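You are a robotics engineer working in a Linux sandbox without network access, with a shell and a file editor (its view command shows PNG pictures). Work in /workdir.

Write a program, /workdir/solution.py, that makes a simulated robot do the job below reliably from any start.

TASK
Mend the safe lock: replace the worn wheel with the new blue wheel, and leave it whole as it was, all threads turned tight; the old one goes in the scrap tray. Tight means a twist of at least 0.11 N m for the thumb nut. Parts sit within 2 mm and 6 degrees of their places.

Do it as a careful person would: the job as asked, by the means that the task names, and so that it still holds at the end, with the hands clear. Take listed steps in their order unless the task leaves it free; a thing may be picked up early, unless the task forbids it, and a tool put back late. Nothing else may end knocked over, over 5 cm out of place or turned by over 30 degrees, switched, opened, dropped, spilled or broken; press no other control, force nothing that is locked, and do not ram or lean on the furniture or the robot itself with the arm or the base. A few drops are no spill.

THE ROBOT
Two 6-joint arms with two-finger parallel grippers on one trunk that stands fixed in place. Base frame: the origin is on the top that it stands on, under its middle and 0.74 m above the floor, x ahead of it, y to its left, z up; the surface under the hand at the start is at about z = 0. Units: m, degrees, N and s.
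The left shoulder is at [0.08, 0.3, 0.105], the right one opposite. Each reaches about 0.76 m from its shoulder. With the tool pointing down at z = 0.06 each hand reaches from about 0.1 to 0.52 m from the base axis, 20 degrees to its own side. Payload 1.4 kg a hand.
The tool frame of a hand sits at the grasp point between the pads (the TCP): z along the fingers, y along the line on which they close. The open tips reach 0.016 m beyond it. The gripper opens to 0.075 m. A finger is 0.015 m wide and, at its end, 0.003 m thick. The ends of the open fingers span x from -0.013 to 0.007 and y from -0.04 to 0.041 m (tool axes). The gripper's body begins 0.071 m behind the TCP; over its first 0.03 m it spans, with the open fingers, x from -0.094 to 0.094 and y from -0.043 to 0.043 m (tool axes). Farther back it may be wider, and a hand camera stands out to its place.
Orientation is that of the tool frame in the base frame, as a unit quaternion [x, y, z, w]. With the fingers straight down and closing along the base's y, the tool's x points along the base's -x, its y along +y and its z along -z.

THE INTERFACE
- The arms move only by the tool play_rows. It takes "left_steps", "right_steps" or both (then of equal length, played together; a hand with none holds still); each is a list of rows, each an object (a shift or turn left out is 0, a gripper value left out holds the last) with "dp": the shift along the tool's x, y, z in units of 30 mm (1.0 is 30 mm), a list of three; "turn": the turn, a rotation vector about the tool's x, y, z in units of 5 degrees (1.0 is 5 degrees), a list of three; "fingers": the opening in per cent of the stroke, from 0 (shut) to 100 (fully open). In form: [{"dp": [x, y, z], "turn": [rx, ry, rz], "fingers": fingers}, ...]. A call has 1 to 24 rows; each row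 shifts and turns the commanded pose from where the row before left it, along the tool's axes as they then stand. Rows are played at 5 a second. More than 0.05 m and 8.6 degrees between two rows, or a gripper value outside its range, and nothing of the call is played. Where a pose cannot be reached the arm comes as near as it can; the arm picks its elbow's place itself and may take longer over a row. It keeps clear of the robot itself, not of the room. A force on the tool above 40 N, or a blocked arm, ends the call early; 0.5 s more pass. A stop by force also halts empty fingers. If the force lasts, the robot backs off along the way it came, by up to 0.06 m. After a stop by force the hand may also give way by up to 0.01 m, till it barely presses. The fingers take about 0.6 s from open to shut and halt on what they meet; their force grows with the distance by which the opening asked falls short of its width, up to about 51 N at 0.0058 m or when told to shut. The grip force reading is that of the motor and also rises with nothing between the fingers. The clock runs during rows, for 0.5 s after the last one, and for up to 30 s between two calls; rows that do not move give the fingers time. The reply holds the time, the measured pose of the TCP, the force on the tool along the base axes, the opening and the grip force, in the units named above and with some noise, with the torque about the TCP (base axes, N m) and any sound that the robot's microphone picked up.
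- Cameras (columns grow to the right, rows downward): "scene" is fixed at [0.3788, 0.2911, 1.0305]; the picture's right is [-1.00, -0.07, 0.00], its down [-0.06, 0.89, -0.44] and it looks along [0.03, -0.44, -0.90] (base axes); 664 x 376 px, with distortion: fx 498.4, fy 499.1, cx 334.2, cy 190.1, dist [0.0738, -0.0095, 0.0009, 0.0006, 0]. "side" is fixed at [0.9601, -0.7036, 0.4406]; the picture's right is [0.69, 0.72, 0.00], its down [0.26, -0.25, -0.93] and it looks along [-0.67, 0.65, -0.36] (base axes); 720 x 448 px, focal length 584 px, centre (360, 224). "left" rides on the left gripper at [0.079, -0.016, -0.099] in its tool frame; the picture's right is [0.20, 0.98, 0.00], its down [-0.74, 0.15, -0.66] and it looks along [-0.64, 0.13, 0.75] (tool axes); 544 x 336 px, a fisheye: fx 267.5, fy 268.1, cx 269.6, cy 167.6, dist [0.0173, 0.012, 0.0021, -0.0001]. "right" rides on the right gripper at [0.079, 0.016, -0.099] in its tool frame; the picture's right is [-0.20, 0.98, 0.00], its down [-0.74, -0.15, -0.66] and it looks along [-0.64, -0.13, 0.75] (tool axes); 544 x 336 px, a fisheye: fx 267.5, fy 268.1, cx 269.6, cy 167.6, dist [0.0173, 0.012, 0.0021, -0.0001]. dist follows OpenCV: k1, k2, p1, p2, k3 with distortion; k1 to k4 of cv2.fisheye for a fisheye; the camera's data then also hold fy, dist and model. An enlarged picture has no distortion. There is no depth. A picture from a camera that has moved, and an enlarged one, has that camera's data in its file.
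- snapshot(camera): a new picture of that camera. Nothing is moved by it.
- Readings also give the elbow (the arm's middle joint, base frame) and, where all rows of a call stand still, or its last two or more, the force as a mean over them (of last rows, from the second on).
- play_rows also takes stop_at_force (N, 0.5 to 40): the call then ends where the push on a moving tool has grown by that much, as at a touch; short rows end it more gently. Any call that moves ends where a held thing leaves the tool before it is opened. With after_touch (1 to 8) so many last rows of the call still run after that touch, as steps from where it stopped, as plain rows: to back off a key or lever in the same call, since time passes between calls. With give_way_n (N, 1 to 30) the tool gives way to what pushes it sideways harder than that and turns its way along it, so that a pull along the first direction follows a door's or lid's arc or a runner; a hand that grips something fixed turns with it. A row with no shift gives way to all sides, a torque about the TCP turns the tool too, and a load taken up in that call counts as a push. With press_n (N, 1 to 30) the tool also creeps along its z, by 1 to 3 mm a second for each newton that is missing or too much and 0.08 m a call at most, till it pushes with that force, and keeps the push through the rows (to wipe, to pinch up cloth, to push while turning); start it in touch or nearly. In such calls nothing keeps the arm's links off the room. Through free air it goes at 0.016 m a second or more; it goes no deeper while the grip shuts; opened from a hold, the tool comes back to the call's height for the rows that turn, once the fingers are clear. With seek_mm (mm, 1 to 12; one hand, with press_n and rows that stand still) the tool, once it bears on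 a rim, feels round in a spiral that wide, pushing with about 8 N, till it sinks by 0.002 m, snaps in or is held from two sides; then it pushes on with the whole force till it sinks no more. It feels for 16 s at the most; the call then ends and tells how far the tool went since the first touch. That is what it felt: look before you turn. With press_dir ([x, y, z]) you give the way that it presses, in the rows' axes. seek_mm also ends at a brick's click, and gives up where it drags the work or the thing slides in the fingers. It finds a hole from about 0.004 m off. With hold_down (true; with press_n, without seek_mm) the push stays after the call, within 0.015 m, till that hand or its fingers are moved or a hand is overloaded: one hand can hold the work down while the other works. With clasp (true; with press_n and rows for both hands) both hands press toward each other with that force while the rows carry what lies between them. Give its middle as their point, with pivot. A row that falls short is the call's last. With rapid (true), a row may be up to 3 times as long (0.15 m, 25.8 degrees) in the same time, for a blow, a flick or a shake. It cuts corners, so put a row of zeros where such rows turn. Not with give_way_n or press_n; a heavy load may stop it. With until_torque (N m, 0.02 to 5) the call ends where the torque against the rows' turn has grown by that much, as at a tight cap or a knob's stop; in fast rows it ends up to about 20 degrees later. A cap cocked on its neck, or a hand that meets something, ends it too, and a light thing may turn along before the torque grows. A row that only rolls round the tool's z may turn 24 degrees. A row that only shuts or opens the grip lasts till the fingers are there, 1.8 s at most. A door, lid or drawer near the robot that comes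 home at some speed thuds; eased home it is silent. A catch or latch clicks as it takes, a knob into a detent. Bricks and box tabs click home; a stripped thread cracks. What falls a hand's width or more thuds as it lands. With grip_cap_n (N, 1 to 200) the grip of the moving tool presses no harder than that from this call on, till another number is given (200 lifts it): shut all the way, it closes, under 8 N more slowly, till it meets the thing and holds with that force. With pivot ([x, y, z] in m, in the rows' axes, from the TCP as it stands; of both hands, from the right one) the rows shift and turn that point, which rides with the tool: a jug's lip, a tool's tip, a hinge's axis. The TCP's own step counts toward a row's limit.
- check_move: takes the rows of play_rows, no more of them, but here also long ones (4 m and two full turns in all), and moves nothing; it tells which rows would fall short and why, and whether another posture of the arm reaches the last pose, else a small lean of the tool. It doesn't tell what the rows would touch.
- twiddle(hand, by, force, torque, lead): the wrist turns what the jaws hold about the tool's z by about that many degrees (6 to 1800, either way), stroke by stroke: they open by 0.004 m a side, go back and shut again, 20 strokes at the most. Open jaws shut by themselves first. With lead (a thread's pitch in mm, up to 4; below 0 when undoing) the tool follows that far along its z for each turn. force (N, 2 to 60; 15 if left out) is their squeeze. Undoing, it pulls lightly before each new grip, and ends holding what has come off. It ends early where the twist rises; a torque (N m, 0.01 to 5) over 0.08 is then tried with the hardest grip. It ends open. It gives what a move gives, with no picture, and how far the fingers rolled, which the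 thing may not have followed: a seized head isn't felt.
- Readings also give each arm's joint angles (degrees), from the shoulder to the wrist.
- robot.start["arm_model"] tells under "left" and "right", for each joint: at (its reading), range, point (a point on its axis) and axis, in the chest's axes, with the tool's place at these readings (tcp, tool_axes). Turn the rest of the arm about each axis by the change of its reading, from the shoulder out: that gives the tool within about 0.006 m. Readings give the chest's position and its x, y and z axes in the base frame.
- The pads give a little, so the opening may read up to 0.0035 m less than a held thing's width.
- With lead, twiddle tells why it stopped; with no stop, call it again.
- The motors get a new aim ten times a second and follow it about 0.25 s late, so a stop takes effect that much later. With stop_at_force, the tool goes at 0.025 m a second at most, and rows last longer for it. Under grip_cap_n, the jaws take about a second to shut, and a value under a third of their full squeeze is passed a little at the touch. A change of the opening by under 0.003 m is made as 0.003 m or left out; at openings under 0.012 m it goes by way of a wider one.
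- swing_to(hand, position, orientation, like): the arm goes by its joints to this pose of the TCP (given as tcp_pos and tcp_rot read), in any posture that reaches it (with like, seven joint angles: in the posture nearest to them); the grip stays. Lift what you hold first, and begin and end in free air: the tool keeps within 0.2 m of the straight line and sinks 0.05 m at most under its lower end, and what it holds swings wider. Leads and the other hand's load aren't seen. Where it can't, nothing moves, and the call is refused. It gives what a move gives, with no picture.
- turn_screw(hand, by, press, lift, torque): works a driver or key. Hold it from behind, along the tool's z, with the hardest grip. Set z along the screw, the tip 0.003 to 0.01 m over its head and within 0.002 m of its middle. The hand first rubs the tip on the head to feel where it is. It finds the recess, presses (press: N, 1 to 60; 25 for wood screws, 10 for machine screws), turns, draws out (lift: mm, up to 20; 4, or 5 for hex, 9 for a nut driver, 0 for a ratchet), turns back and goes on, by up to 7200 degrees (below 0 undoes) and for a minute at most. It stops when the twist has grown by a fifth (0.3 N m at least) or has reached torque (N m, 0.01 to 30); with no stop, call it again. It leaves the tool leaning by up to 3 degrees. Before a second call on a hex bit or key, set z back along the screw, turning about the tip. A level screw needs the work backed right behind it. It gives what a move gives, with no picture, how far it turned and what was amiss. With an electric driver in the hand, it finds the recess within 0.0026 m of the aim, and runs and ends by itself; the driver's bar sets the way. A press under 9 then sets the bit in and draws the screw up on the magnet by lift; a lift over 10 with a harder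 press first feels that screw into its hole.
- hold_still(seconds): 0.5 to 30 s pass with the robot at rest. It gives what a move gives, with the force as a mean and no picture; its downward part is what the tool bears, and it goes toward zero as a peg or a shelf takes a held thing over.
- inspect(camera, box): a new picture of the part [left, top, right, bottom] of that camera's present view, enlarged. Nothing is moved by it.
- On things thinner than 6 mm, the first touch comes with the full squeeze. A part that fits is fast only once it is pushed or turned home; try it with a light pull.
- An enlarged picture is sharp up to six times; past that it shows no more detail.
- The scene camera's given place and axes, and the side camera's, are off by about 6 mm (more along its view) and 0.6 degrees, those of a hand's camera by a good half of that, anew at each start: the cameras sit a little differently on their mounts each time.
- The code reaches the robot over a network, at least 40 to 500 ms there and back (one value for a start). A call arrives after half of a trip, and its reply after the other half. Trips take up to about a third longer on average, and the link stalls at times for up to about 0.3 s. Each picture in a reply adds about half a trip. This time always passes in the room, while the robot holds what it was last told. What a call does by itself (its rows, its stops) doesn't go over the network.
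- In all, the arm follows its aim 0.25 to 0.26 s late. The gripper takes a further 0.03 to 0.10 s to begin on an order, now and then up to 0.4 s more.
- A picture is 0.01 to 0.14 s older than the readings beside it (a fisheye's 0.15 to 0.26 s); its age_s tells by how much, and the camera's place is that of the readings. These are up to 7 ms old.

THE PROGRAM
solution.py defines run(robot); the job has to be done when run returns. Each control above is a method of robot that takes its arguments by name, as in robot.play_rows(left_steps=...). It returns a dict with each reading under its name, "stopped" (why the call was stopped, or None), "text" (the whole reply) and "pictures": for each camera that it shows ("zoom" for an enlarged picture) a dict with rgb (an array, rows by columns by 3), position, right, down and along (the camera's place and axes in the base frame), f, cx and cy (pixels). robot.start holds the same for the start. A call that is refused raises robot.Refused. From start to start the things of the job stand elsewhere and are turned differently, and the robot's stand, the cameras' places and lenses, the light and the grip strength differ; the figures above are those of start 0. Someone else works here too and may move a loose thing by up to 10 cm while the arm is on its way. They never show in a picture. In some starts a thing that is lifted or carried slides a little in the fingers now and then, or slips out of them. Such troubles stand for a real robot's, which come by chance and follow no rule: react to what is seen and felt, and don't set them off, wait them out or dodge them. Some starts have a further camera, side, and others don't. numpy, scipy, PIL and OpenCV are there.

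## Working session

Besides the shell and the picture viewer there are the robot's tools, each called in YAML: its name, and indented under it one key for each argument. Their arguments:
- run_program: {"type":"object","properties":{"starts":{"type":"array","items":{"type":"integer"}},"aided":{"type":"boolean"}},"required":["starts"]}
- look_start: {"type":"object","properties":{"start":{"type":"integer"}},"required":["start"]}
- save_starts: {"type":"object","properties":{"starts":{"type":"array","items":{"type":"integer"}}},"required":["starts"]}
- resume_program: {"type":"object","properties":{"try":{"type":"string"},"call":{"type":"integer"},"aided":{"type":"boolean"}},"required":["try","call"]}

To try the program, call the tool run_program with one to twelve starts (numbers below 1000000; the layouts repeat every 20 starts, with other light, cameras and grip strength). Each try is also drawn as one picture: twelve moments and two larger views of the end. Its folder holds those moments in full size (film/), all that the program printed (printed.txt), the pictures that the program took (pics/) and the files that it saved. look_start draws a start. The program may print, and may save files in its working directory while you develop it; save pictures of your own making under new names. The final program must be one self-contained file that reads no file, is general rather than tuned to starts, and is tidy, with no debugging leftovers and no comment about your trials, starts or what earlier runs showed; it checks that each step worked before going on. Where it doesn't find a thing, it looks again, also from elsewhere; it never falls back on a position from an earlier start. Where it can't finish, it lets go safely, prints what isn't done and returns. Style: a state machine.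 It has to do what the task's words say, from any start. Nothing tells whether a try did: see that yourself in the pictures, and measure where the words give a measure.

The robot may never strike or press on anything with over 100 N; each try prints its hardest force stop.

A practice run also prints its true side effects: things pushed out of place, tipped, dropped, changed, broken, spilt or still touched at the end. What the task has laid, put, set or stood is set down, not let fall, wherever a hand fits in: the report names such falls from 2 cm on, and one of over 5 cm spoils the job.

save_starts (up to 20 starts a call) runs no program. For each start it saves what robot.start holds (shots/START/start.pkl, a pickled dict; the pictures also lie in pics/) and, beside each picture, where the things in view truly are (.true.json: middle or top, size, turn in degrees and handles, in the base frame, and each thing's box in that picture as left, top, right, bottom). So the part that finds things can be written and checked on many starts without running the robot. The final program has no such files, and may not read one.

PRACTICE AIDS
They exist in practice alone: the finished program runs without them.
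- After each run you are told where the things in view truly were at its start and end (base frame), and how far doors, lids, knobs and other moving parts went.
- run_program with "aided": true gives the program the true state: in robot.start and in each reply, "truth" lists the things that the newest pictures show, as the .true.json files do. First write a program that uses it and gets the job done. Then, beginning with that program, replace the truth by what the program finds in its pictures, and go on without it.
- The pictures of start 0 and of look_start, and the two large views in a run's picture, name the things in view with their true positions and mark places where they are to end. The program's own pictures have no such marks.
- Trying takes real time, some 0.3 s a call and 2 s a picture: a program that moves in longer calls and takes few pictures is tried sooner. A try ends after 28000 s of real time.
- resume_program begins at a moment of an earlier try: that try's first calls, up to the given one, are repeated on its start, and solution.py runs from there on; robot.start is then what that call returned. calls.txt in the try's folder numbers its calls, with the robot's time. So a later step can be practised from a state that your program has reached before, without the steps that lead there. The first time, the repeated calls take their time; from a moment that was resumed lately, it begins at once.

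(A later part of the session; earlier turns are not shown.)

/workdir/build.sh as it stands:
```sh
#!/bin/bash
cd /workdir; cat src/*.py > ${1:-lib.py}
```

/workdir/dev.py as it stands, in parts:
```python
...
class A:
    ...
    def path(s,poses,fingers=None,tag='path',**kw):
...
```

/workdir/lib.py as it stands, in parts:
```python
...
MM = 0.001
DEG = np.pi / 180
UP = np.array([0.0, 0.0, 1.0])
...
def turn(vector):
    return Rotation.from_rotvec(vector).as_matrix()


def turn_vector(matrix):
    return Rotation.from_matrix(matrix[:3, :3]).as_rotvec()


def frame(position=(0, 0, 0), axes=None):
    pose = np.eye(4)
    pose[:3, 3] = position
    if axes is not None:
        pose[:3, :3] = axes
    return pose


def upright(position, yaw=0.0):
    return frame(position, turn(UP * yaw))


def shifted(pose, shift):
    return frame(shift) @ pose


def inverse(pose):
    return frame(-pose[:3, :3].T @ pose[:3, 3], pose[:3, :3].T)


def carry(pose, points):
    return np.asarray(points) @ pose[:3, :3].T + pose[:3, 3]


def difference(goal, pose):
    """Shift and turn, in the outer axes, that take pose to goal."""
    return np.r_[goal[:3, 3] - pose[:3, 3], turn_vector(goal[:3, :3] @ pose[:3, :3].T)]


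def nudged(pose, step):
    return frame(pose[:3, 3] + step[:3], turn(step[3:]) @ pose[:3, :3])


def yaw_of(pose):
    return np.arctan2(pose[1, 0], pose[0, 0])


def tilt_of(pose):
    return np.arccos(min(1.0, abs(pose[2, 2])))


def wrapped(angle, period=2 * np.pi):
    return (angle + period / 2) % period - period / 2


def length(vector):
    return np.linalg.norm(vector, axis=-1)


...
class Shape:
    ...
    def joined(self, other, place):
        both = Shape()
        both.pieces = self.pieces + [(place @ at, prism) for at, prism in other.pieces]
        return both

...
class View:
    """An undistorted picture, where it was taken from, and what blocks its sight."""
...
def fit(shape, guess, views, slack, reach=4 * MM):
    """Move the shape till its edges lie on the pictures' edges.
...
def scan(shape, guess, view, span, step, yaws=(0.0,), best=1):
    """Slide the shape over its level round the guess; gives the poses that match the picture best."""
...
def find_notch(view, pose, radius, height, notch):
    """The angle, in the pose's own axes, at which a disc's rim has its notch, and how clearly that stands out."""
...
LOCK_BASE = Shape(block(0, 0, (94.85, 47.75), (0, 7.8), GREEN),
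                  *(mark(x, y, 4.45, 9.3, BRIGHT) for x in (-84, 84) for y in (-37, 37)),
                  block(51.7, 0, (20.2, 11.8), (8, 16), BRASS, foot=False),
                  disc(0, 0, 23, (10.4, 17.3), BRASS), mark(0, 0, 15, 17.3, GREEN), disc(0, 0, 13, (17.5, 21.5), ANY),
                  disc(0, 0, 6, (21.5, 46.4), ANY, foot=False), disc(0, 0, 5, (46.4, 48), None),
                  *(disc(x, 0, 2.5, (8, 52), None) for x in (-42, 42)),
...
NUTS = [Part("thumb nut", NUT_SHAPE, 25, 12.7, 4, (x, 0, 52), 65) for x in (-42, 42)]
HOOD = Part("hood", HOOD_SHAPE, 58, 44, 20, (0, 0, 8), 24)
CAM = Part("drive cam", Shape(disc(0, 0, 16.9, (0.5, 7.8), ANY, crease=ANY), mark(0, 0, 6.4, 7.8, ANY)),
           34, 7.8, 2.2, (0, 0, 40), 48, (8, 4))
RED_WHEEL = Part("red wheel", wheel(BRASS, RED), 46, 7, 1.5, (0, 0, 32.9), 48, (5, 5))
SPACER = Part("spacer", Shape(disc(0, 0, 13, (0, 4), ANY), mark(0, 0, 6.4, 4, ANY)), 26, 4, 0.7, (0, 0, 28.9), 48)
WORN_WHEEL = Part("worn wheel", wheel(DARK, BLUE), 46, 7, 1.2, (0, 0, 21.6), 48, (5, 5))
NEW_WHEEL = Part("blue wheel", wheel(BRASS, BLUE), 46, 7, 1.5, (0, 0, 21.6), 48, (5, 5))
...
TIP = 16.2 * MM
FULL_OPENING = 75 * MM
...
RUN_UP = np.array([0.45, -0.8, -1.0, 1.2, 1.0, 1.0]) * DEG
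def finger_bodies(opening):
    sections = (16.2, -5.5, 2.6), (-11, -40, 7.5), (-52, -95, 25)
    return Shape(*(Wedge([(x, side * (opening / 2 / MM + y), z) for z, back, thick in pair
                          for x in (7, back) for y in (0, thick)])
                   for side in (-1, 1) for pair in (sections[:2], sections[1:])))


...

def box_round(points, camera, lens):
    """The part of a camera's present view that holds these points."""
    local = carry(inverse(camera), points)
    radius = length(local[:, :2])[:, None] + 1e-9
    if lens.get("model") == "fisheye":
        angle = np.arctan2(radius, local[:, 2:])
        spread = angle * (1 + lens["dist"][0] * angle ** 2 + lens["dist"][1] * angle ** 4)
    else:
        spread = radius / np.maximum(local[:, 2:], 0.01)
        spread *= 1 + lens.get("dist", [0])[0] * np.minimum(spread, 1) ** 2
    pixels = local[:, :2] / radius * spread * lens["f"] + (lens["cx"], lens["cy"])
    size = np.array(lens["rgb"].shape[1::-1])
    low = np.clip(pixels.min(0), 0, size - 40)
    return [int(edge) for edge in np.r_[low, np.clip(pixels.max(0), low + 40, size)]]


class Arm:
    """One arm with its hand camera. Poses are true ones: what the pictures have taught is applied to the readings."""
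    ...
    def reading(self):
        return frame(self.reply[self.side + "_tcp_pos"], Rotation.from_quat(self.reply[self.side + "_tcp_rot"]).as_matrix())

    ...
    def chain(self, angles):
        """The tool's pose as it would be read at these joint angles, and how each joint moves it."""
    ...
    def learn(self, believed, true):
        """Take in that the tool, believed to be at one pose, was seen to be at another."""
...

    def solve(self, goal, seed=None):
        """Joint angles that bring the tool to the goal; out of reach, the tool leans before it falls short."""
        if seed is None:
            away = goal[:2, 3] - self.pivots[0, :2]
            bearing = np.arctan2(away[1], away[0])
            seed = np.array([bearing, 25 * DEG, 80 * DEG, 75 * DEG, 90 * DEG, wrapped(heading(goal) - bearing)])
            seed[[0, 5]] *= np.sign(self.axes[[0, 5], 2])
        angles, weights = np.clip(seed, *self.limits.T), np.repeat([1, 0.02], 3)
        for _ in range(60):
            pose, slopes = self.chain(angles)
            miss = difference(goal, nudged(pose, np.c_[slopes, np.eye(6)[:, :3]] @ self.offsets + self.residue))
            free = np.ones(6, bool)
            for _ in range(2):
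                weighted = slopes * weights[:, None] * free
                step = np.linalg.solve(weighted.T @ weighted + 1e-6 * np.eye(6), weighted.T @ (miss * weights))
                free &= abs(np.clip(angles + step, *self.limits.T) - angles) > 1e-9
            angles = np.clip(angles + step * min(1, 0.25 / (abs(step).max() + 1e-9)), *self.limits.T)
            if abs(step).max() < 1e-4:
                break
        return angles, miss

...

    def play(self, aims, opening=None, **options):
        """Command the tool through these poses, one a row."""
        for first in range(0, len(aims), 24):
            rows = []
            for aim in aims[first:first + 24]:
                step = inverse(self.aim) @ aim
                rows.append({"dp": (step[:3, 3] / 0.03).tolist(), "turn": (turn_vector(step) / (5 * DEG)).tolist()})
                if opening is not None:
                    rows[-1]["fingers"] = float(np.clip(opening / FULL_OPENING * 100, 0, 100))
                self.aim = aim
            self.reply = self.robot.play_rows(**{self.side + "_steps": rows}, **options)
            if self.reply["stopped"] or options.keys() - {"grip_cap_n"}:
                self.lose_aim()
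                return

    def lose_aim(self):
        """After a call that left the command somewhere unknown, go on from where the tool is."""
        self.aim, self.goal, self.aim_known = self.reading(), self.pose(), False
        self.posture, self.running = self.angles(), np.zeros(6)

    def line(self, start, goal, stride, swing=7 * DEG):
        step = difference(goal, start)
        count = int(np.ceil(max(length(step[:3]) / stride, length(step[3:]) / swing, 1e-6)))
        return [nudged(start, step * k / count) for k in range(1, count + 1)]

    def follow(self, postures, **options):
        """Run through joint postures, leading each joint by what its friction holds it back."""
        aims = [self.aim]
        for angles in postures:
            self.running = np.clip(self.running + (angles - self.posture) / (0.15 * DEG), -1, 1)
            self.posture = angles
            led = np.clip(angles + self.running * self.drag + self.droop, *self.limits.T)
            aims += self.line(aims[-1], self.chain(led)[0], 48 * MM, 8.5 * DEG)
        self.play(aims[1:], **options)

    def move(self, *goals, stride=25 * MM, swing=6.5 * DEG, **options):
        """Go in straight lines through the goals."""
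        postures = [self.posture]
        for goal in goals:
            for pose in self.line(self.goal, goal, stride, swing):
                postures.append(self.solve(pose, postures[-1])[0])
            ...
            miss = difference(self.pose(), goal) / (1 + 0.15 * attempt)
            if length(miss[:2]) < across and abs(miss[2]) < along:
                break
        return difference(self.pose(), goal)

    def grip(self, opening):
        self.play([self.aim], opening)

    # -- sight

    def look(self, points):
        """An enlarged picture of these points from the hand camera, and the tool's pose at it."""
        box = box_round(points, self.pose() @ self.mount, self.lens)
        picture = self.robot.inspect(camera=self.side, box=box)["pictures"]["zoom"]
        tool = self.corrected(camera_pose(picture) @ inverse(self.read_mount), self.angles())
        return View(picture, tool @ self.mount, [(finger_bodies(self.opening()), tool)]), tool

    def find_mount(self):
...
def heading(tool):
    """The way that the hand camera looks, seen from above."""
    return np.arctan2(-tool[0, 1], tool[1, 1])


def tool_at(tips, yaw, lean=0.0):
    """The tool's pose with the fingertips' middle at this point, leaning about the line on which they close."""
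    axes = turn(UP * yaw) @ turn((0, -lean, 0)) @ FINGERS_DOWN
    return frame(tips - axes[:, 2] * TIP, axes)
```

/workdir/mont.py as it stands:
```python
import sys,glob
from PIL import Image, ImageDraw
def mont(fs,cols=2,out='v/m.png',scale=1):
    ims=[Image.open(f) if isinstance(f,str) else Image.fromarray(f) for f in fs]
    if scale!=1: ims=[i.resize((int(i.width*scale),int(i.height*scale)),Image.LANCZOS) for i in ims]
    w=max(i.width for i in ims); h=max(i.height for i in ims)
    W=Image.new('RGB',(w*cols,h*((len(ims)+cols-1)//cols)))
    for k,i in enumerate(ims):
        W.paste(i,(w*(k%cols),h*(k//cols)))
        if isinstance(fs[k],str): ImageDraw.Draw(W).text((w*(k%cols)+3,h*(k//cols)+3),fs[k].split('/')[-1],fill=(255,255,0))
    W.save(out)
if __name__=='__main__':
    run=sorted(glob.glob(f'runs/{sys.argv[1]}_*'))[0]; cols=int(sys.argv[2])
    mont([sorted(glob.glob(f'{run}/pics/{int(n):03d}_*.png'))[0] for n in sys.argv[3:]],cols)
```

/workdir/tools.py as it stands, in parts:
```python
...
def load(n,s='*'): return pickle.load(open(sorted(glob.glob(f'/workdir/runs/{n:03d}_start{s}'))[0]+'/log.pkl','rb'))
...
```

```bash
cd /workdir && python3 - <<'EOF'
s=open('/workdir/src/d_arm.py').read()
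def sub(a,b):
    global s
    assert a in s, a
    s=s.replace(a,b)
sub('''            away = goal[:2, 3] - self.pivots[0, :2]
            bearing = np.arctan2(away[1], away[0])
            seed = np.array([bearing, 25 * DEG, 80 * DEG, 75 * DEG, 90 * DEG, wrapped(heading(goal) - bearing)])
''','''            seed = np.array([self.bearing(goal[:3, 3]), 25 * DEG, 80 * DEG, 75 * DEG, 90 * DEG, self.roll(goal)])
''')
sub('''    def solve(self, goal, seed=None):''','''    def bearing(self, point):
        away = point[:2] - self.pivots[0, :2]
        return np.arctan2(away[1], away[0])

    def roll(self, pose):
        return wrapped(heading(pose) - self.bearing(pose[:3, 3]))

    def solve(self, goal, seed=None):''')
i=s.index("    def play(self"); j=s.index("    # -- sight")
s=s[:i]+'''    def play(self, aims, opening=None, **options):
        """Command the tool through these poses, one a row; tells whether all of them were played."""
        for first in range(0, len(aims), 24):
            rows = []
            for aim in aims[first:first + 24]:
                rows.append(row_between(self.aim, aim))
                if opening is not None:
                    rows[-1]["fingers"] = float(np.clip(opening / FULL_OPENING * 100, 0, 100))
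                self.aim = aim
            self.reply = self.robot.play_rows(**{self.side + "_steps": rows}, **options)
            if self.reply["stopped"] or "press_n" in options:
                self.lose_aim()
                return False
        return True

    def lose_aim(self):
        """After a call that left the command somewhere unknown, go on from where the tool is."""
        self.aim, self.goal, self.aim_known = self.reading(), self.pose(), False
        self.posture, self.running = self.angles(), np.zeros(6)

    def regain_aim(self):
        """In free air, set the command outright to where the tool is."""
        self.lose_aim()
        try:
            self.reply = self.robot.swing_to(hand=self.side, position=self.aim[:3, 3].tolist(),
                                             orientation=Rotation.from_matrix(self.aim[:3, :3]).as_quat().tolist(),
                                             like=self.reply[self.side + "_joint angles"])
            self.aim_known = True
        except self.robot.Refused:
            pass

    def route(self, start, goal, stride, swing):
        """Poses along a straight line; the tool turns the way round that the wrist can go."""
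        spin = self.roll(goal) - self.roll(start) + wrapped(self.bearing(goal[:3, 3]) - self.bearing(start[:3, 3]))
        shift, lean = np.split(difference(frame(goal[:3, 3], turn(-UP * spin) @ goal[:3, :3]), start), 2)
        count = int(np.ceil(max(length(shift) / stride, np.hypot(spin, length(lean)) / swing, 1e-6)))
        return [frame(start[:3, 3] + shift * share, turn(UP * spin * share) @ turn(lean * share) @ start[:3, :3])
                for share in np.arange(1, count + 1) / count]

    def follow(self, postures, **options):
        """Run through joint postures, leading each joint by what its friction holds it back."""
        aims = [self.aim]
        for angles in postures:
            self.running = np.clip(self.running + (angles - self.posture) / (0.15 * DEG), -1, 1)
            self.posture = angles
            led = self.chain(np.clip(angles + self.running * self.drag + self.droop, *self.limits.T))[0]
            last, step = aims[-1], difference(led, aims[-1])
            count = int(max(length(step[:3]) / (48 * MM), length(step[3:]) / (8.5 * DEG))) + 1
            aims += [nudged(last, step * (k + 1) / count) for k in range(count)]
        return self.play(aims[1:], **options)

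    def move(self, *goals, stride=25 * MM, swing=6.5 * DEG, **options):
        """Go in straight lines through the goals."""
        postures = [self.posture]
        for goal in goals:
            for pose in self.route(self.goal, goal, stride, swing):
                postures.append(self.solve(pose, postures[-1])[0])
            self.goal = goal
        return self.follow(postures[1:], **options)

    def shift(self, vector, stride=4 * MM, **options):
        return self.move(shifted(self.goal, vector), stride=stride, **options)

    def relax(self):
        """Take the push off whatever the tool touches."""
        self.goal = self.pose()
        self.posture, self.running = self.solve(self.goal, self.posture)[0], np.zeros(6)
        self.follow([self.posture])

    def grip(self, opening, **options):
        self.play([self.aim], opening, **options)

    def joint_miss(self):
        """How far each joint is short of the posture that it was sent to."""
        wanted, slopes = self.chain(self.posture)
        return np.linalg.lstsq(slopes, difference(wanted, self.reading()), rcond=1e-2)[0]

    def ease_to(self, goal, run_up=RUN_UP):
        """Come down on the goal with every joint running one way, so that its friction acts alike each time."""
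        if not self.aim_known:
            self.regain_aim()
        angles, self.goal = self.solve(goal, self.posture)[0], goal
        self.follow([angles + run_up * share for share in (1, 1, 0.66, 0.33, 0, 0)])

    def find_friction(self):
        """Approach the present pose from two sides to learn how far the joints trail and droop."""
        goal, misses = self.goal, []
        for way in (-1, 1) * 2:
            self.ease_to(goal, 1.6 * way * RUN_UP)
            misses.append(self.joint_miss())
        trail = (misses[0] + misses[2] - misses[1] - misses[3]) / 4 * np.sign(RUN_UP)
        self.drag = np.clip(self.drag + trail, 0.1 * DEG, 1.5 * DEG)
        self.droop = np.clip(self.droop + np.mean(misses, 0), -2 * DEG, 2 * DEG)

    def settle(self, goal, across=0.8 * MM, along=1.0 * MM, tries=6):
        """Ease to the goal, in free air, till the readings show the tool there; tells whether it came near."""
        for attempt in range(tries):
            self.ease_to(goal)
            lag = self.joint_miss()
            if abs(lag).max() > 2.5 * DEG:
                self.lose_aim()
            else:
                self.droop = np.clip(self.droop + 0.4 * lag, -2 * DEG, 2 * DEG)
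            miss = difference(self.pose(), goal) / (1 + 0.15 * attempt)
            if length(miss[:2]) < across and abs(miss[2]) < along:
                break
        return length(miss[:3]) < 3 * MM

'''+s[j:]
sub('''        return View(picture, tool @ self.mount, [(finger_bodies(self.opening()), tool)]), tool
''','''        return picture, tool
''')
sub('''def box_round(''','''def row_between(start, goal):
    step = inverse(start) @ goal
    return {"dp": (step[:3, 3] / 0.03).tolist(), "turn": (turn_vector(step) / (5 * DEG)).tolist()}


def box_round(''')
open('/workdir/src/d_arm.py','w').write(s)
EOF
cat > dbg.py <<'EOF'
import sys; sys.path.insert(0,'/workdir')
from tools import *
import lib
LOG=[]
def keep(tag,**k): LOG.append(dict(tag=tag,**k)); pickle.dump(LOG,open('log.pkl','wb'))
def truth(robot,cam='scene'):
    return {t['name']+str(i):(t.get('centre'),t.get('yaw'),t.get('tilt')) for i,t in enumerate(robot.snapshot(camera=cam)['truth']) if not any(w in t['name'] for w in('box','leaflet','scrap'))}
def brief(a,tag):
    r=a.reply; extra={k:v for k,v in r.items() if not k.startswith(('right','left','chest')) and k not in('pictures','text','t','truth','stopped')}
    P=a.pose(); print(tag,r['t'],'tips',(carry(P,(0,0,TIP))/MM).round(1),'h',round(heading(P)/DEG,1),'tilt',round(tilt_of(P)/DEG,1),'w',round(a.opening()/MM,1),'F',r[a.side+'_force'],r[a.side+'_moment'],r['stopped'] or '',extra or '')
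def restore(robot,state):
    a=Arm.__new__(Arm); a.__dict__.update(pickle.load(open(state,'rb'))); a.robot=robot; a.reply=robot.hold_still(seconds=0.5); return a
def stash(a): pickle.dump({k:v for k,v in a.__dict__.items() if k not in('robot','reply')},open('arm.pkl','wb'))
EOF
cat > src/e_hands.py <<'EOF'

# ---------------------------------------------------------------- seeing and handling the parts

LOCK_CORNERS = np.array([(x, y, 0) for x in (-100, 100) for y in (-58, 58)] + [(-50, 0, 70), (50, 0, 70)]) * MM
STUD_TOP = 65 * MM


def cage(radius, height):
    return np.array([(x, y, z) for x in (-radius, radius) for y in (-radius, radius) for z in (0, height)])


class Bench:
    """What is known of the things on the bench, and the working arm's ways of seeing and handling them."""

    def __init__(self, arm, lock, along):
        self.arm, self.lock, self.along = arm, lock, along
        self.places, self.seated, self.notches = {}, [], {}
        self.held = self.in_hand = None

    def lock_shape(self):
        shape = LOCK_BASE
        for part in self.seated:
            shape = shape.joined(part.shape, inverse(self.lock) @ self.places[part])
        return shape

    def view(self, picture, tool, subjects=()):
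        blockers = [(finger_bodies(self.arm.opening()), tool)]
        blockers += [(part.shape, pose) for part, pose in self.places.items() if part not in subjects]
        if self.held and self.held not in subjects:
            blockers.append((self.held.shape, tool @ self.in_hand))
        return View(picture, tool @ self.arm.mount, blockers)

    def see_lock(self):
        picture, tool = self.arm.look(carry(self.lock, LOCK_CORNERS))
        view, shape = self.view(picture, tool, self.seated), self.lock_shape()
        match = fit(shape, self.lock, [view], (10, 10, 10, 3, 3, 3))
        true = self.lock @ inverse(match.pose) @ tool
        print('  lock', round(match.share, 2), match.count, (difference(true, tool) / np.repeat([MM, DEG], 3)).round(1), match.spread.round(2))
        self.arm.learn(tool, true)

    def see_held(self):
        part = self.held
        picture, tool = self.arm.look(carry(self.arm.pose() @ self.in_hand, cage(part.width / 2 + 8 * MM, part.height)))
        view = self.view(picture, tool, [part])
        match = fit(part.shape, tool @ self.in_hand, [view], (3, 3, 1.5, 1, 1, 1), 3 * MM)
        print('  held', round(match.share, 2), match.count, (difference(match.pose, tool @ self.in_hand) / np.repeat([MM, DEG], 3)).round(1), match.spread.round(2))
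        self.in_hand = inverse(tool) @ match.pose

    def see_part(self, part):
        picture, tool = self.arm.look(carry(self.places[part], cage(part.width / 2 + 14 * MM, part.height)))
        view = self.view(picture, tool, [part])
        guess = scan(part.shape, self.places[part], view, 12 * MM, 0.6 * MM)[0]
        match = fit(part.shape, guess, [view], (3, 3, 3, 0.7, 0.7, 0.01 if part is not HOOD else 5), 2.5 * MM)
        print('  part', round(match.share, 2), match.count, (difference(match.pose, self.places[part]) / np.repeat([MM, DEG], 3)).round(1), match.spread.round(2))
        self.places[part] = upright(match.pose[:3, 3], yaw_of(match.pose))
        if part.notch is not None:
            angle, clear = find_notch(view, match.pose, part.width / 2, part.height, part.notch)
            print('  notch', round(angle / DEG, 1), round(clear, 1))

    def take(self, part, yaw):
        arm = self.arm
        opening = min(part.width + 14 * MM, FULL_OPENING)
        arm.move(tool_at(self.places[part][:3, 3] + UP * (part.height + 20 * MM), yaw), opening=opening)
        arm.settle(tool_at(self.places[part][:3, 3] + UP * (part.height + 8 * MM), yaw), 2 * MM, 2 * MM)
        self.see_part(part)
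        foot = self.places[part][:3, 3]
        arm.settle(tool_at(foot + UP * (part.height + 3 * MM), yaw))
        arm.move(tool_at(foot + UP * part.hold, yaw), stride=3 * MM)
        arm.relax()
        arm.grip(0)
        self.held, self.in_hand = part, inverse(arm.pose()) @ self.places.pop(part)
        self.in_hand[1, 3] = 0

    def holding_at(self, pose):
        return pose @ inverse(self.in_hand)

    def held_pose(self):
        return self.arm.pose() @ self.in_hand
EOF
./build.sh; tail -1 runs/015_start1/calls.txt
cat > solution.py <<'EOF'
import sys; sys.path.insert(0,'/workdir')
from dbg import *
def run(robot):
    L=upright((0.3,0.08,0),-90*DEG); a=restore(robot,'/workdir/runs/015_start1/arm.pkl'); y=-90*DEG
    b=Bench(a,L,y)
    b.places={CAM:upright((.361,.239,0),y),RED_WHEEL:upright((.363,.308,0),y),SPACER:upright((.365,.379,0),y),WORN_WHEEL:upright((.295,.399,0),y),HOOD:upright((.192,.027,0),y),
       NUTS[0]:upright((.171,.185,0),y),NUTS[1]:upright((.168,.147,0),y),NEW_WHEEL:upright((.25,.3,.012),y)}
    a.move(tool_at((.25,.3,.08),y))
    part=NEW_WHEEL
    b.take(part,y); brief(a,'grip'); a.shift(UP*.06); brief(a,'up')
    seat=L@part.seat
    def over(z,off=(0,0)): return b.holding_at(shifted(seat,(*off,z-seat[2,3])))
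    a.move(over(.075),stride=.015); a.move(over(.055))
    for off in [(0,0)]*3+[(1,0),(-1,0),(0,1),(0,-1),(1.5,0),(-1.5,0),(0,1.5),(0,-1.5),(2.2,0),(0,2.2),(-2.2,0),(0,-2.2)]:
        off=np.multiply(off,MM)
        a.settle(over(.051,off)); b.see_lock()
        if not off.any(): b.see_held()
        a.settle(over(.051,off))
        p0=(b.held_pose()[:3,3]-L[:3,3])/MM
        a.move(over(.043,off),stride=.002)
        p1=(b.held_pose()[:3,3]-L[:3,3])/MM
        print('TRY',off/MM,p0.round(1),p1.round(1),a.reply['left_force'])
        if p1[2]>46:
            t=a.reply['t']; a.play([a.aim]*2,press_n=5,seek_mm=3); print('SEEK',round(a.reply['t']-t,1),((b.held_pose()[:3,3]-L[:3,3])/MM).round(1),{k:v for k,v in a.reply.items() if not k.startswith(('right','left','chest')) and k not in('pictures','text','t','truth')})
        a.move(over(.054),stride=.004)
    stash(a)
EOF
```

```text
532 813.3 s play_rows
```

resume_program:
  try: "015_start1"
  call: 532
  aided: true

```text
start 1: the program ran to its end; ended at 1164 s after 137 calls; force stops 0; side effects: sl blue is still touched; picture: runs/018_start1/film.png
truly, at the start (base frame, m): blue wheel middle [0.25, 0.3, 0.016], turned -90.0 degrees; lock hood middle [0.3, 0.08, 0.03], turned -90.0 degrees; thumb nut middle [0.3, 0.122, 0.058], turned -90.0 degrees; thumb nut middle [0.3, 0.038, 0.058], turned -90.0 degrees; scrap top [0.27, -0.22, 0.004], turned -90.0 degrees; scrap tray middle [0.27, -0.22, 0.015], turned -90.0 degrees; leaflet middle [0.554, -0.043, 0.133], turned -80.0 degrees; relocker box middle [0.66, -0.42, 0.035], turned -90.0 degrees; dial ring box middle [0.66, 0.56, 0.055], turned -89.0 degrees
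truly, at the end (base frame, m): green wheel middle [0.3, 0.08, 0.014], turned -90.0 degrees; wheel spacer middle [0.3, 0.08, 0.019], turned -90.0 degrees; blue wheel middle [0.302, 0.081, 0.051], turned -89.0 degrees; wheel spacer middle [0.365, 0.379, 0.002], turned -90.0 degrees; red wheel middle [0.363, 0.308, 0.004], turned -91.0 degrees; drive cam middle [0.361, 0.239, 0.004], turned -90.0 degrees; lock hood middle [0.192, 0.027, 0.022], turned -90.0 degrees; thumb nut middle [0.171, 0.185, 0.007], turned -75.0 degrees; thumb nut middle [0.168, 0.147, 0.007], turned -78.0 degrees; worn wheel middle [0.295, 0.399, 0.004], turned -91.0 degrees; scrap top [0.27, -0.22, 0.004], turned -90.0 degrees; scrap tray middle [0.27, -0.22, 0.015], turned -90.0 degrees; leaflet middle [0.554, -0.043, 0.133], turned -80.0 degrees; relocker box middle [0.66, -0.42, 0.035], turned -90.0 degrees
.03 0.09 0.06 0.05 0.04]
TRY [1. 0.] [ 0.8 -0.2 50.3] [ 1.  -0.  46.8] [0.3, -2.3, 5.9]
SEEK 16.8 [ 1.3  0.3 47. ] {'stopped': None, 'the left tool went since the first touch': [-0.0001, 0.0001, 0.0001]}
  lock 0.94 266 [ 0.  -0.1  0.1  0.  -0.  -0. ] [0.06 0.03 0.09 0.06 0.05 0.04]
TRY [-1.  0.] [-0.6 -0.3 52.1] [-0.6 -0.5 44.7] [1.0, -1.6, 0.8]
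  lock 0.92 253 [-0.   0.2 -0.1  0.   0.   0. ] [0.06 0.03 0.09 0.06 0.05 0.04]
TRY [0. 1.] [ 0.2  1.5 50.6] [ 0.3  1.3 47.1] [-0.3, -1.3, 4.4]
SEEK 16.9 [ 0.2  1.2 47.2] {'stopped': None, 'the left tool went since the first touch': [-0.0002, 0.0, 0.0001]}
  lock 0.93 265 [ 0.3 -0.1  0.9 -0.2 -0.2 -0. ] [0.06 0.03 0.09 0.06 0.05 0.04]
TRY [ 0. -1.] [ 0.5 -0.9 51.2] [-0.6 -0.2 43.3] [-0.9, 0.8, -0.2]
  lock 0.93 260 [-0.2 -0.  -0.8  0.2  0.1 -0. ] [0.06 0.03 0.09 0.06 0.05 0.04]
TRY [1.5 0. ] [ 1.  -0.1 50.7] [ 2.  -0.4 46.9] [-1.3, -0.8, 5.0]
SEEK 16.8 [ 1.9 -0.2 47.1] {'stopped': None, 'the left tool went since the first touch': [-0.0004, 0.0002, 0.0001]}
  lock 0.94 261 [-0.1  0.  -0.   0.   0.   0. ] [0.06 0.03 0.09 0.06 0.05 0.04]
TRY [-1.5  0. ] [-1.5 -0.2 50.6] [-1.1  0.1 43.3] [-0.5, -1.0, 0.7]
  lock 0.93 256 [ 0.3 -0.  -0.1 -0.  -0.  -0. ] [0.06 0.03 0.09 0.06 0.05 0.04]
TRY [0.  1.5] [ 0.3  2.1 50.3] [ 0.3  2.  46.9] [-0.5, -0.2, 4.6]
SEEK 16.8 [ 0.1  2.  47. ] {'stopped': None, 'the left tool went since the first touch': [-0.0003, 0.0, 0.0001]}
  lock 0.94 267 [-0.3 -0.   0.2 -0.  -0.1  0. ] [0.06 0.03 0.09 0.06 0.05 0.04]
TRY [ 0.  -1.5] [-0.1 -2.2 50.9] [-1.  -0.6 43.6] [-0.6, 0.3, 0.1]
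  lock 0.93 260 [ 0.   0.2 -0.1  0.   0.1 -0. ] [0.06 0.03 0.09 0.06 0.05 0.04]
TRY [2.2 0. ] [ 2.4 -0.4 52.2] [ 2.6 -0.2 46.9] [0.0, -1.3, 5.7]
SEEK 16.8 [ 2.6 -0.  46.9] {'stopped': None, 'the left tool went since the first touch': [-0.0004, 0.0001, 0.0001]}
  lock 0.92 249 [ 0.1 -0.4 -0.2 -0.  -0.  -0. ] [0.06 0.04 0.09 0.06 0.05 0.04]
TRY [0.  2.2] [-0.7  1.9 51. ] [ 0.2  1.  46.8] [1.5, -1.6, 6.7]
SEEK 16.8 [ 0.9  1.3 46.9] {'stopped': None, 'the left tool went since the first touch': [0.0001, 0.0003, 0.0001]}
  lock 0.93 257 [-0.   0.2  0.1  0.  -0.   0. ] [0.06 0.03 0.09 0.06 0.05 0.04]
TRY [-2.2  0. ] [-2.1  0.1 51.8] [-1.4  0.  44.7] [-0.9, -0.4, 0.4]
  lock 0.93 267 [-0.1  0.   0.1 -0.   0.   0. ] [0.06 0.03 0.09 0.06 0.05 0.04]
TRY [ 0.  -2.2] [ 0.4 -2.7 51.2] [ 0.1 -2.  46.7] [-0.2, 0.3, 4.1]
SEEK 17.0 [ 0.4 -1.6 47.2] {'stopped': None, 'the left tool went since the first touch': [-0.0004, 0.0005, 0.0001]}
```

```bash
cd /workdir && cut -c1-250 runs/018_start1/printed.txt | head -16
```

```text
  part 0.98 170 [-2.7  2.5 -1.2  1.1  0.6  0. ] [0.12 0.03 0.17 0.24 0.23 0.01]
  notch 140.0 3.6
grip 826.0 tips [246.5 303.3  13.1] h -90.1 tilt 0.4 w 44.8 F [1.6, -0.3, -0.3] [0.01, 0.03, 0.01]  
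up 829.6 tips [248.6 302.8  74.2] h -90.2 tilt 0.4 w 44.8 F [-0.3, 0.7, -1.3] [-0.03, -0.03, 0.02]  
  lock 0.93 265 [-0.7 -1.5  0.6 -0.6 -0.5 -0.2] [0.06 0.03 0.09 0.06 0.06 0.04]
  held 0.86 132 [ 0.  -0.3  0.2  1.1  1.4  0. ] [0.14 0.04 0.18 0.22 0.22 1.  ]
TRY [0. 0.] [ 0.2  0.4 50.8] [ 0.3 -0.3 47. ] [0.7, -1.7, 5.3]
SEEK 16.8 [-0.8 -2.  47.1] {'stopped': None, 'the left tool went since the first touch': [-0.0004, -0.0006, 0.0001]}
  lock 0.92 262 [ 0.   0.3  0.2  0.   0.  -0. ] [0.06 0.03 0.09 0.06 0.05 0.04]
  held 0.84 128 [-0.  -0.1  0.  -0.6  0.1  0. ] [0.15 0.05 0.19 0.24 0.23 1.  ]
TRY [0. 0.] [ 0.3 -0.7 50.6] [-0.1  0.6 47.2] [-0.2, -1.5, 6.6]
SEEK 18.5 [-2.9 -0.8 21.8] {'stopped': 'stopped in row 2 (left hand): it sank and bears again, or is held from two sides; the commanded pose is now the measured one', 'the left tool went since the first touch': [-0.0016, -0.0007, -0.026], 'stopped in
  lock 0.92 259 [-0.3 -0.3 -0.1 -0.  -0.  -0. ] [0.06 0.03 0.09 0.06 0.05 0.04]
  held 0.82 126 [ 0.  -0.   0.1 -0.6 -0.1  0. ] [0.14 0.04 0.19 0.23 0.23 1.  ]
TRY [0. 0.] [ 0.   0.8 50.2] [ 0.5 -0.4 47.2] [0.0, -0.9, 5.0]
SEEK 16.8 [ 1.   0.2 47.3] {'stopped': None, 'the left tool went since the first touch': [-0.0002, 0.0001, 0.0001]}
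```

```bash
cd /workdir
tail -1 runs/018_start1/calls.txt
cat > solution.py <<'EOF'
import sys; sys.path.insert(0,'/workdir')
from dbg import *
import io,contextlib
def run(robot):
    L=upright((0.3,0.08,0),-90*DEG); a=restore(robot,'/workdir/runs/018_start1/arm.pkl'); y=-90*DEG
    b=Bench(a,L,y)
    b.places={HOOD:upright((.192,.027,0),y)}
    part=b.held=NEW_WHEEL
    b.in_hand=inverse(tool_at(np.zeros(3),y))@upright((0,0,-.0015),y)
    seat=L@part.seat
    def over(z,off=(0,0)): return b.holding_at(shifted(seat,(*off,z-seat[2,3])))
    a.settle(over(.053)); b.see_lock(); b.see_held(); b.see_held(); b.see_held()
    rng=np.random.default_rng(1)
    def both(tag):
        p1,t1=a.look(carry(L,LOCK_CORNERS)); p2,t2=a.look(carry(b.held_pose(),cage(.034,.007)))
        v=b.view(p1,t1); m=fit(LOCK_BASE,L,[v],(10,10,10,3,3,3)); true=L@inverse(m.pose)@t1
        before=b.held_pose(); a.learn(t1,true); t2=true@inverse(t1)@t2
        v2=b.view(p2,t2,[part]); m2=fit(part.shape,t2@b.in_hand,[v2],(3,3,1.5,2,2,.01),3*MM); b.in_hand=inverse(t2)@m2.pose
        keep(tag,v1=b.view(p1,true),v2=v2,part=m2.pose,L=L)
        return ((before[:3,3]-L[:3,3])/MM).round(1),((m2.pose[:3,3]-L[:3,3])/MM).round(1),round(tilt_of(m2.pose)/DEG,1)
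    for i in range(16):
        off=(rng.uniform(-1.2,1.2,2)+(-.5,0))*MM
        a.settle(over(.051,off)); h=both('hover')
        a.move(over(.0455,off),stride=.002); c=both('touch'); f=a.reply['left_force'][2]
        a.move(over(.041,off),stride=.002); p=((b.held_pose()[:3,3]-L[:3,3])/MM).round(1)
        print((off/MM).round(1),'hov',h[1],'| read',c[0],'seen',c[1],c[2],f,'|',p,a.reply['left_force'][2],*(['IN',both('in')[1]] if p[2]<45 else []))
        a.move(over(.054),stride=.004)
    stash(a)
EOF
```

```text
669 1163.7 s play_rows
```

resume_program:
  try: "018_start1"
  call: 669
  aided: true

```text
start 1: the program ran to its end; ended at 1324 s after 175 calls; force stops 0; side effects: sl blue is still touched; picture: runs/019_start1/film.png
truly, at the start (base frame, m): blue wheel middle [0.25, 0.3, 0.016], turned -90.0 degrees; lock hood middle [0.3, 0.08, 0.03], turned -90.0 degrees; thumb nut middle [0.3, 0.122, 0.058], turned -90.0 degrees; thumb nut middle [0.3, 0.038, 0.058], turned -90.0 degrees; scrap top [0.27, -0.22, 0.004], turned -90.0 degrees; scrap tray middle [0.27, -0.22, 0.015], turned -90.0 degrees; leaflet middle [0.554, -0.043, 0.133], turned -80.0 degrees; relocker box middle [0.66, -0.42, 0.035], turned -90.0 degrees; dial ring box middle [0.66, 0.56, 0.055], turned -89.0 degrees
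truly, at the end (base frame, m): green wheel middle [0.3, 0.08, 0.014], turned -90.0 degrees; wheel spacer middle [0.3, 0.08, 0.019], turned -90.0 degrees; blue wheel middle [0.301, 0.08, 0.056], turned -90.0 degrees; wheel spacer middle [0.365, 0.379, 0.002], turned -90.0 degrees; red wheel middle [0.363, 0.308, 0.004], turned -91.0 degrees; drive cam middle [0.361, 0.239, 0.004], turned -90.0 degrees; lock hood middle [0.192, 0.027, 0.022], turned -90.0 degrees; thumb nut middle [0.171, 0.185, 0.007], turned -75.0 degrees; thumb nut middle [0.168, 0.147, 0.007], turned -78.0 degrees; worn wheel middle [0.295, 0.399, 0.004], turned -91.0 degrees; scrap top [0.27, -0.22, 0.004], turned -90.0 degrees; scrap tray middle [0.27, -0.22, 0.015], turned -90.0 degrees; leaflet middle [0.554, -0.043, 0.133], turned -80.0 degrees; relocker box middle [0.66, -0.42, 0.035], turned -90.0 degrees
  lock 0.94 263 [ 0.3 -0.3 -0.  -0.  -0.   0. ] [0.06 0.03 0.09 0.06 0.05 0.04]
  held 0.86 131 [ 0.  -1.2 -0.4 -0.3  0.7  0. ] [0.15 0.05 0.19 0.24 0.24 1.  ]
  held 0.84 128 [ 0.  -0.   0.  -0.1  0.1  0. ] [0.15 0.04 0.19 0.23 0.24 1.  ]
  held 0.87 133 [ 0. -0. -0.  0.  0.  0.] [0.15 0.04 0.19 0.23 0.24 1.  ]
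[-0.5  1.1] hov [ 0.6  2.  52.4] | read [ 0.5  0.7 47. ] seen [ 1.9  1.  47.4] 0.1 3.7 | [ 0.6  0.7 46.9] 6.9
[-1.4  1.1] hov [-0.2  1.  50.3] | read [-0.   0.2 47. ] seen [ 1.3  0.6 47.3] 0.2 2.9 | [-0.1 -0.1 47.2] 5.5
[-1.  -0.2] hov [ 0.5 -0.7 52. ] | read [-1.  -0.9 45.7] seen [ 0.3 -0.3 45.6] 0.3 0.8 | [-1.3 -0.3 40.5] -0.4 IN [-0.1  0.1 40.5]
[ 0.3 -0.2] hov [ 0.7  0.6 49.9] | read [ 0.4 -0.4 47.1] seen [ 1.5  0.2 47.4] 0.2 3.6 | [ 0.5 -0.2 47.3] 8.7
[-0.4 -1.1] hov [ 1.1 -1.7 51.8] | read [ 0.7 -1.1 46.9] seen [ 1.8 -1.  47.4] 0.1 4.0 | [ 0.5 -1.7 47.1] 7.4
[0.1 0.1] hov [ 1.2  0.1 49.6] | read [-0.3 -0.3 46.5] seen [ 0.7  0.1 46.5] 0.3 0.7 | [-0.9 -0.6 41.3] -0.6 IN [ 0.5 -0.2 41.3]
[-0.9  0.7] hov [ 0.2  1.3 51. ] | read [-1.  -0.1 45.9] seen [ 0.5  0.2 46.2] 0.2 0.9 | [-1.4 -0.2 41. ] 0.2 IN [ 0.   0.4 41.1]
[-1.  -0.1] hov [ 0.8 -1.  50.3] | read [-1.3 -0.2 45.7] seen [ 0.   0.1 45.8] 0.2 0.6 | [-0.9  0.1 41.2] 0.7 IN [ 0.1  0.3 41.6]
[-1.4 -0.2] hov [-1.1 -0.  51.4] | read [-1.1 -1.2 46.5] seen [-0.  -0.8 46.6] 0.3 0.5 | [-1.7 -1.  42.3] 1.2 IN [-0.1 -0.4 42.6]
[-1.2 -0.6] hov [ 0.3 -0.1 51.4] | read [-1.2  0.  45.6] seen [ 0.2  0.  45.8] 0.2 1.6 | [-0.9 -0.2 41.6] 1.2 IN [ 0.3  0.1 41.9]
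[ 0.1 -0.5] hov [ 0.6 -0.4 51. ] | read [-0.1 -1.6 47.5] seen [ 1.6 -1.3 47.4] 0.2 5.0 | [ 0.3 -1.6 47.2] 7.7
[-0.5  1.2] hov [ 0.1  1.6 50.8] | read [-0.7  0.1 46.4] seen [ 0.5  0.4 46.4] 0.4 1.2 | [-0.8 -0.1 42.2] 0.2 IN [ 0.2  0.1 42.3]
[0.6 0.5] hov [ 1.3  1.2 51.1] | read [ 0.7  0.2 47.2] seen [ 2.2  0.2 47.5] 0.2 3.7 | [ 1.1 -0.1 47.3] 6.8
[-0.4 -0.5] hov [ 0.3 -0.6 51.8] | read [-1.  -0.3 44.5] seen [ 0.1 -0.2 44.5] 0.3 0.0 | [-1.1 -0.4 41.2] 0.8 IN [ 0.2 -0.  41.5]
[-1.3  1.1] hov [-0.3  1.9 50.4] | read [-0.9  0.3 46.6] seen [ 0.2  0.8 46.8] 0.1 0.7 | [-1.2  0.2 41.7] 0.7 IN [ 0.   0.2 41.8]
[-0.5 -0.9] hov [ 0.4 -0.9 50.6] | read [-0.5 -0.8 46.2] seen [ 0.7 -0.3 46.2] 0.0 1.5 | [-0.7 -0.5 40.8] 0.2 IN [ 0.5 -0.2 41. ]
```

```bash
cd /workdir && cut -c1-250 runs/019_start1/printed.txt | head -8
```

```text
  lock 0.94 263 [ 0.3 -0.3 -0.  -0.  -0.   0. ] [0.06 0.03 0.09 0.06 0.05 0.04]
  held 0.86 131 [ 0.  -1.2 -0.4 -0.3  0.7  0. ] [0.15 0.05 0.19 0.24 0.24 1.  ]
  held 0.84 128 [ 0.  -0.   0.  -0.1  0.1  0. ] [0.15 0.04 0.19 0.23 0.24 1.  ]
  held 0.87 133 [ 0. -0. -0.  0.  0.  0.] [0.15 0.04 0.19 0.23 0.24 1.  ]
[-0.5  1.1] hov [ 0.6  2.  52.4] | read [ 0.5  0.7 47. ] seen [ 1.9  1.  47.4] 0.1 3.7 | [ 0.6  0.7 46.9] 6.9
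[-1.4  1.1] hov [-0.2  1.  50.3] | read [-0.   0.2 47. ] seen [ 1.3  0.6 47.3] 0.2 2.9 | [-0.1 -0.1 47.2] 5.5
[-1.  -0.2] hov [ 0.5 -0.7 52. ] | read [-1.  -0.9 45.7] seen [ 0.3 -0.3 45.6] 0.3 0.8 | [-1.3 -0.3 40.5] -0.4 IN [-0.1  0.1 40.5]
[ 0.3 -0.2] hov [ 0.7  0.6 49.9] | read [ 0.4 -0.4 47.1] seen [ 1.5  0.2 47.4] 0.2 3.6 | [ 0.5 -0.2 47.3] 8.7
```

```bash
cd /workdir
cat >> src/e_hands.py <<'EOF'

    def thread_on(self, part, seat):
        """Bring the held part's hole onto its post or stud."""
        arm, drift = self.arm, np.zeros(3)
        def over(height):
            return self.holding_at(shifted(seat, UP * (part.entry + height - part.seat[2, 3]) - drift))
        for attempt in range(12):
            arm.settle(over(6.5 * MM))
            arm.move(over(1.5 * MM), stride=2 * MM)
            self.see_lock()
            self.see_held()
            miss = (self.held_pose()[:3, 3] - seat[:3, 3]) * (1, 1, 0)
            print('  miss', (miss / MM).round(1), round(self.held_pose()[2, 3] / MM, 1))
            if length(miss) < (0.8 + 0.1 * attempt) * MM:
                arm.shift(-UP * (self.held_pose()[2, 3] - part.entry + 5 * MM), stride=2 * MM)
                print('  peck', ((self.held_pose()[:3, 3] - seat[:3, 3] * (1, 1, 0)) / MM).round(1), arm.reply[arm.side + '_force'])
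                if self.held_pose()[2, 3] < part.entry - 2.8 * MM:
                    return True
            if attempt:
                drift += 0.5 * miss
            arm.shift(UP * 7 * MM)
        return False
EOF
./build.sh
cat > solution.py <<'EOF'
import sys; sys.path.insert(0,'/workdir')
from dbg import *
def run(robot):
    L=upright((0.3,0.08,0),-90*DEG); a=restore(robot,'/workdir/runs/012_start1/arm.pkl'); y=-90*DEG
    b=Bench(a,L,y); a.lose_aim()
    b.places={HOOD:L@HOOD.seat,NUTS[1]:L@NUTS[1].seat}; b.seated=[HOOD,NUTS[1]]
    part=b.held=NUTS[0]; y0,y1=25*DEG,-125*DEG
    b.in_hand=inverse(tool_at(np.zeros(3),y0))@upright((0,0,-.007),y)
    seat=L@part.seat; b.see_lock(); b.see_held(); b.see_held()
    print(b.thread_on(part,seat))
    a.shift(-UP*.006,stride=.002); brief(a,'down'); print(b.held_pose()[2,3]); a.relax(); a.grip(.038); b.held=None
    nut=seat[:3,3]*(1,1,0); z=.061
    def yaw(): return [v for k,v in truth(robot,'left').items() if 'nut' in k and v[0][1]>.1][0]
    print(yaw())
    for i in range(18):
        a.move(tool_at(nut+UP*z,y0),swing=8*DEG); a.grip(0,grip_cap_n=6); g=a.reply['left_grip_force']
        z=max(.056,z-.00033); a.move(tool_at(nut+UP*z,y1),swing=8*DEG); print(i,g,a.reply['left_moment'],a.opening(),yaw() if i%4==0 or i>12 else '')
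        a.grip(.038)
    a.move(tool_at(nut+UP*z,y0),swing=8*DEG); stash(a); print('t',a.reply['t'])
    h=y0
    for cap in (6,9,13,18,25,35,200):
        a.grip(.038); a.relax(); a.grip(0,grip_cap_n=cap); out=[a.reply['left_moment'][2]]
        for k in range(6):
            h-=3*DEG; a.move(tool_at(nut+UP*z,h),swing=1*DEG); out.append((a.reply['left_moment'][2],round((heading(a.pose())-h)/DEG,1)))
            if 'crack' in a.reply['text']: print(a.reply['text'][-200:])
        print(cap,a.reply['left_grip_force'],out,yaw()[1])
    brief(a,'end')
EOF
```

```text
(no output)
```

resume_program:
  try: "012_start1"
  call: 142
  aided: true

```text
start 1: the program ran to its end; ended at 572 s after 173 calls; force stops 0; side effects: sl nut0 is still touched; picture: runs/020_start1/film.png
truly, at the start (base frame, m): blue wheel middle [0.25, 0.3, 0.016], turned -90.0 degrees; lock hood middle [0.3, 0.08, 0.03], turned -90.0 degrees; thumb nut middle [0.3, 0.122, 0.058], turned -90.0 degrees; thumb nut middle [0.3, 0.038, 0.058], turned -90.0 degrees; scrap top [0.27, -0.22, 0.004], turned -90.0 degrees; scrap tray middle [0.27, -0.22, 0.015], turned -90.0 degrees; leaflet middle [0.554, -0.043, 0.133], turned -80.0 degrees; relocker box middle [0.66, -0.42, 0.035], turned -90.0 degrees; dial ring box middle [0.66, 0.56, 0.055], turned -89.0 degrees
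truly, at the end (base frame, m): blue wheel middle [0.25, 0.3, 0.016], turned -90.0 degrees; lock hood middle [0.3, 0.08, 0.03], turned -90.0 degrees; thumb nut middle [0.3, 0.122, 0.058], turned -21.0 degrees; thumb nut middle [0.3, 0.038, 0.058], turned -90.0 degrees; scrap top [0.27, -0.22, 0.004], turned -90.0 degrees; scrap tray middle [0.27, -0.22, 0.015], turned -90.0 degrees; leaflet middle [0.554, -0.043, 0.133], turned -80.0 degrees; relocker box middle [0.66, -0.42, 0.035], turned -90.0 degrees
0. ] [0.04 0.05 0.09 0.06 0.04 0.04]
  held 0.9 61 [ 0. -0. -0. -0. -0.  0.] [0.16 0.19 0.28 0.31 0.38 1.  ]
  miss [-0.1  0.2  0. ] 67.3
  peck [-0.  -0.  59.9] [-0.4, -0.3, 1.3]
True
down 264.8 tips [300.2 122.1  64.4] h 25.1 tilt 0.7 w 23.2 F [0.2, 0.0, 5.2] [0.04, -0.08, 0.02]  
0.057012439779415905
([0.3, 0.122, 0.063], 10.0, 0)
0 9.7 [-0.01, 0.0, 0.04] 0.0238 ([0.3, 0.122, 0.062], -139.0, 0)
1 5.2 [0.06, 0.04, 0.05] 0.024 
2 10.1 [-0.02, 0.07, 0.04] 0.0238 
3 5.0 [0.01, 0.0, 0.05] 0.024 
4 9.9 [0.15, 0.05, 0.04] 0.024 ([0.3, 0.122, 0.061], -19.0, 0)
5 6.2 [0.03, 0.11, 0.03] 0.024 
6 5.7 [0.03, 0.1, 0.08] 0.024 
7 10.5 [-0.09, 0.0, 0.05] 0.0238 
8 6.3 [0.02, 0.01, 0.09] 0.024 ([0.3, 0.122, 0.06], 101.0, 0)
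9 4.6 [-0.04, -0.02, 0.03] 0.024 
10 5.4 [-0.04, 0.02, 0.08] 0.024 
11 9.7 [-0.06, -0.03, 0.1] 0.024 
12 6.4 [0.02, 0.03, 0.01] 0.024 ([0.3, 0.122, 0.058], -139.0, 0)
13 10.5 [0.01, 0.07, 0.07] 0.024 ([0.3, 0.122, 0.058], 71.0, 0)
14 4.1 [0.05, 0.03, 0.07] 0.0243 ([0.3, 0.122, 0.058], 3.0, 0)
15 9.8 [-0.02, 0.01, 0.13] 0.0246 ([0.3, 0.122, 0.058], -5.0, 0)
16 10.1 [-0.04, -0.06, 0.06] 0.0246 ([0.3, 0.122, 0.058], -5.0, 0)
17 7.0 [0.02, -0.05, 0.11] 0.0246 ([0.3, 0.122, 0.058], -5.0, 0)
t 489.8
6 5.0 [0.0, (0.05, np.float64(0.4)), (0.03, np.float64(0.3)), (0.1, np.float64(0.2)), (0.02, np.float64(0.3)), (0.01, np.float64(0.6)), (0.09, np.float64(0.8))] -5.0
9 11.7 [0.01, (0.1, np.float64(1.2)), (0.16, np.float64(1.3)), (0.13, np.float64(0.8)), (0.1, np.float64(1.0)), (0.06, np.float64(0.7)), (0.09, np.float64(0.6))] -6.0
13 14.8 [0.02, (0.1, np.float64(0.7)), (0.01, np.float64(0.3)), (0.11, np.float64(0.9)), (0.18, np.float64(1.2)), (0.19, np.float64(1.4)), (0.17, np.float64(1.2))] -6.0
18 16.1 [0.0, (0.12, np.float64(1.1)), (0.16, np.float64(1.1)), (0.08, np.float64(0.6)), (0.05, np.float64(0.8)), (0.05, np.float64(0.6)), (0.04, np.float64(0.3))] -6.0
25 22.1 [0.0, (0.1, np.float64(0.9)), (0.14, np.float64(1.2)), (0.23, np.float64(1.8)), (0.2, np.float64(1.8)), (0.17, np.float64(1.6)), (0.16, np.float64(1.7))] -9.0
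35 31.4 [0.02, (0.2, np.float64(1.9)), (0.25, np.float64(1.9)), (0.2, np.float64(1.6)), (0.18, np.float64(1.2)), (0.14, np.float64(0.9)), (0.12, np.float64(0.5))] -11.0
200 56.7 [-0.03, (0.2, np.float64(1.6)), (0.22, np.float64(2.0)), (0.27, np.float64(2.6)), (0.34, np.float64(2.8)), (0.35, np.float64(2.5)), (0.47, np.float64(3.0))] -21.0
end 572.1 tips [298.  120.7  53.8] h -98.0 tilt 1.0 w 23.2 F [2.2, -3.4, -0.9] [0.07, -0.17, 0.47]
```

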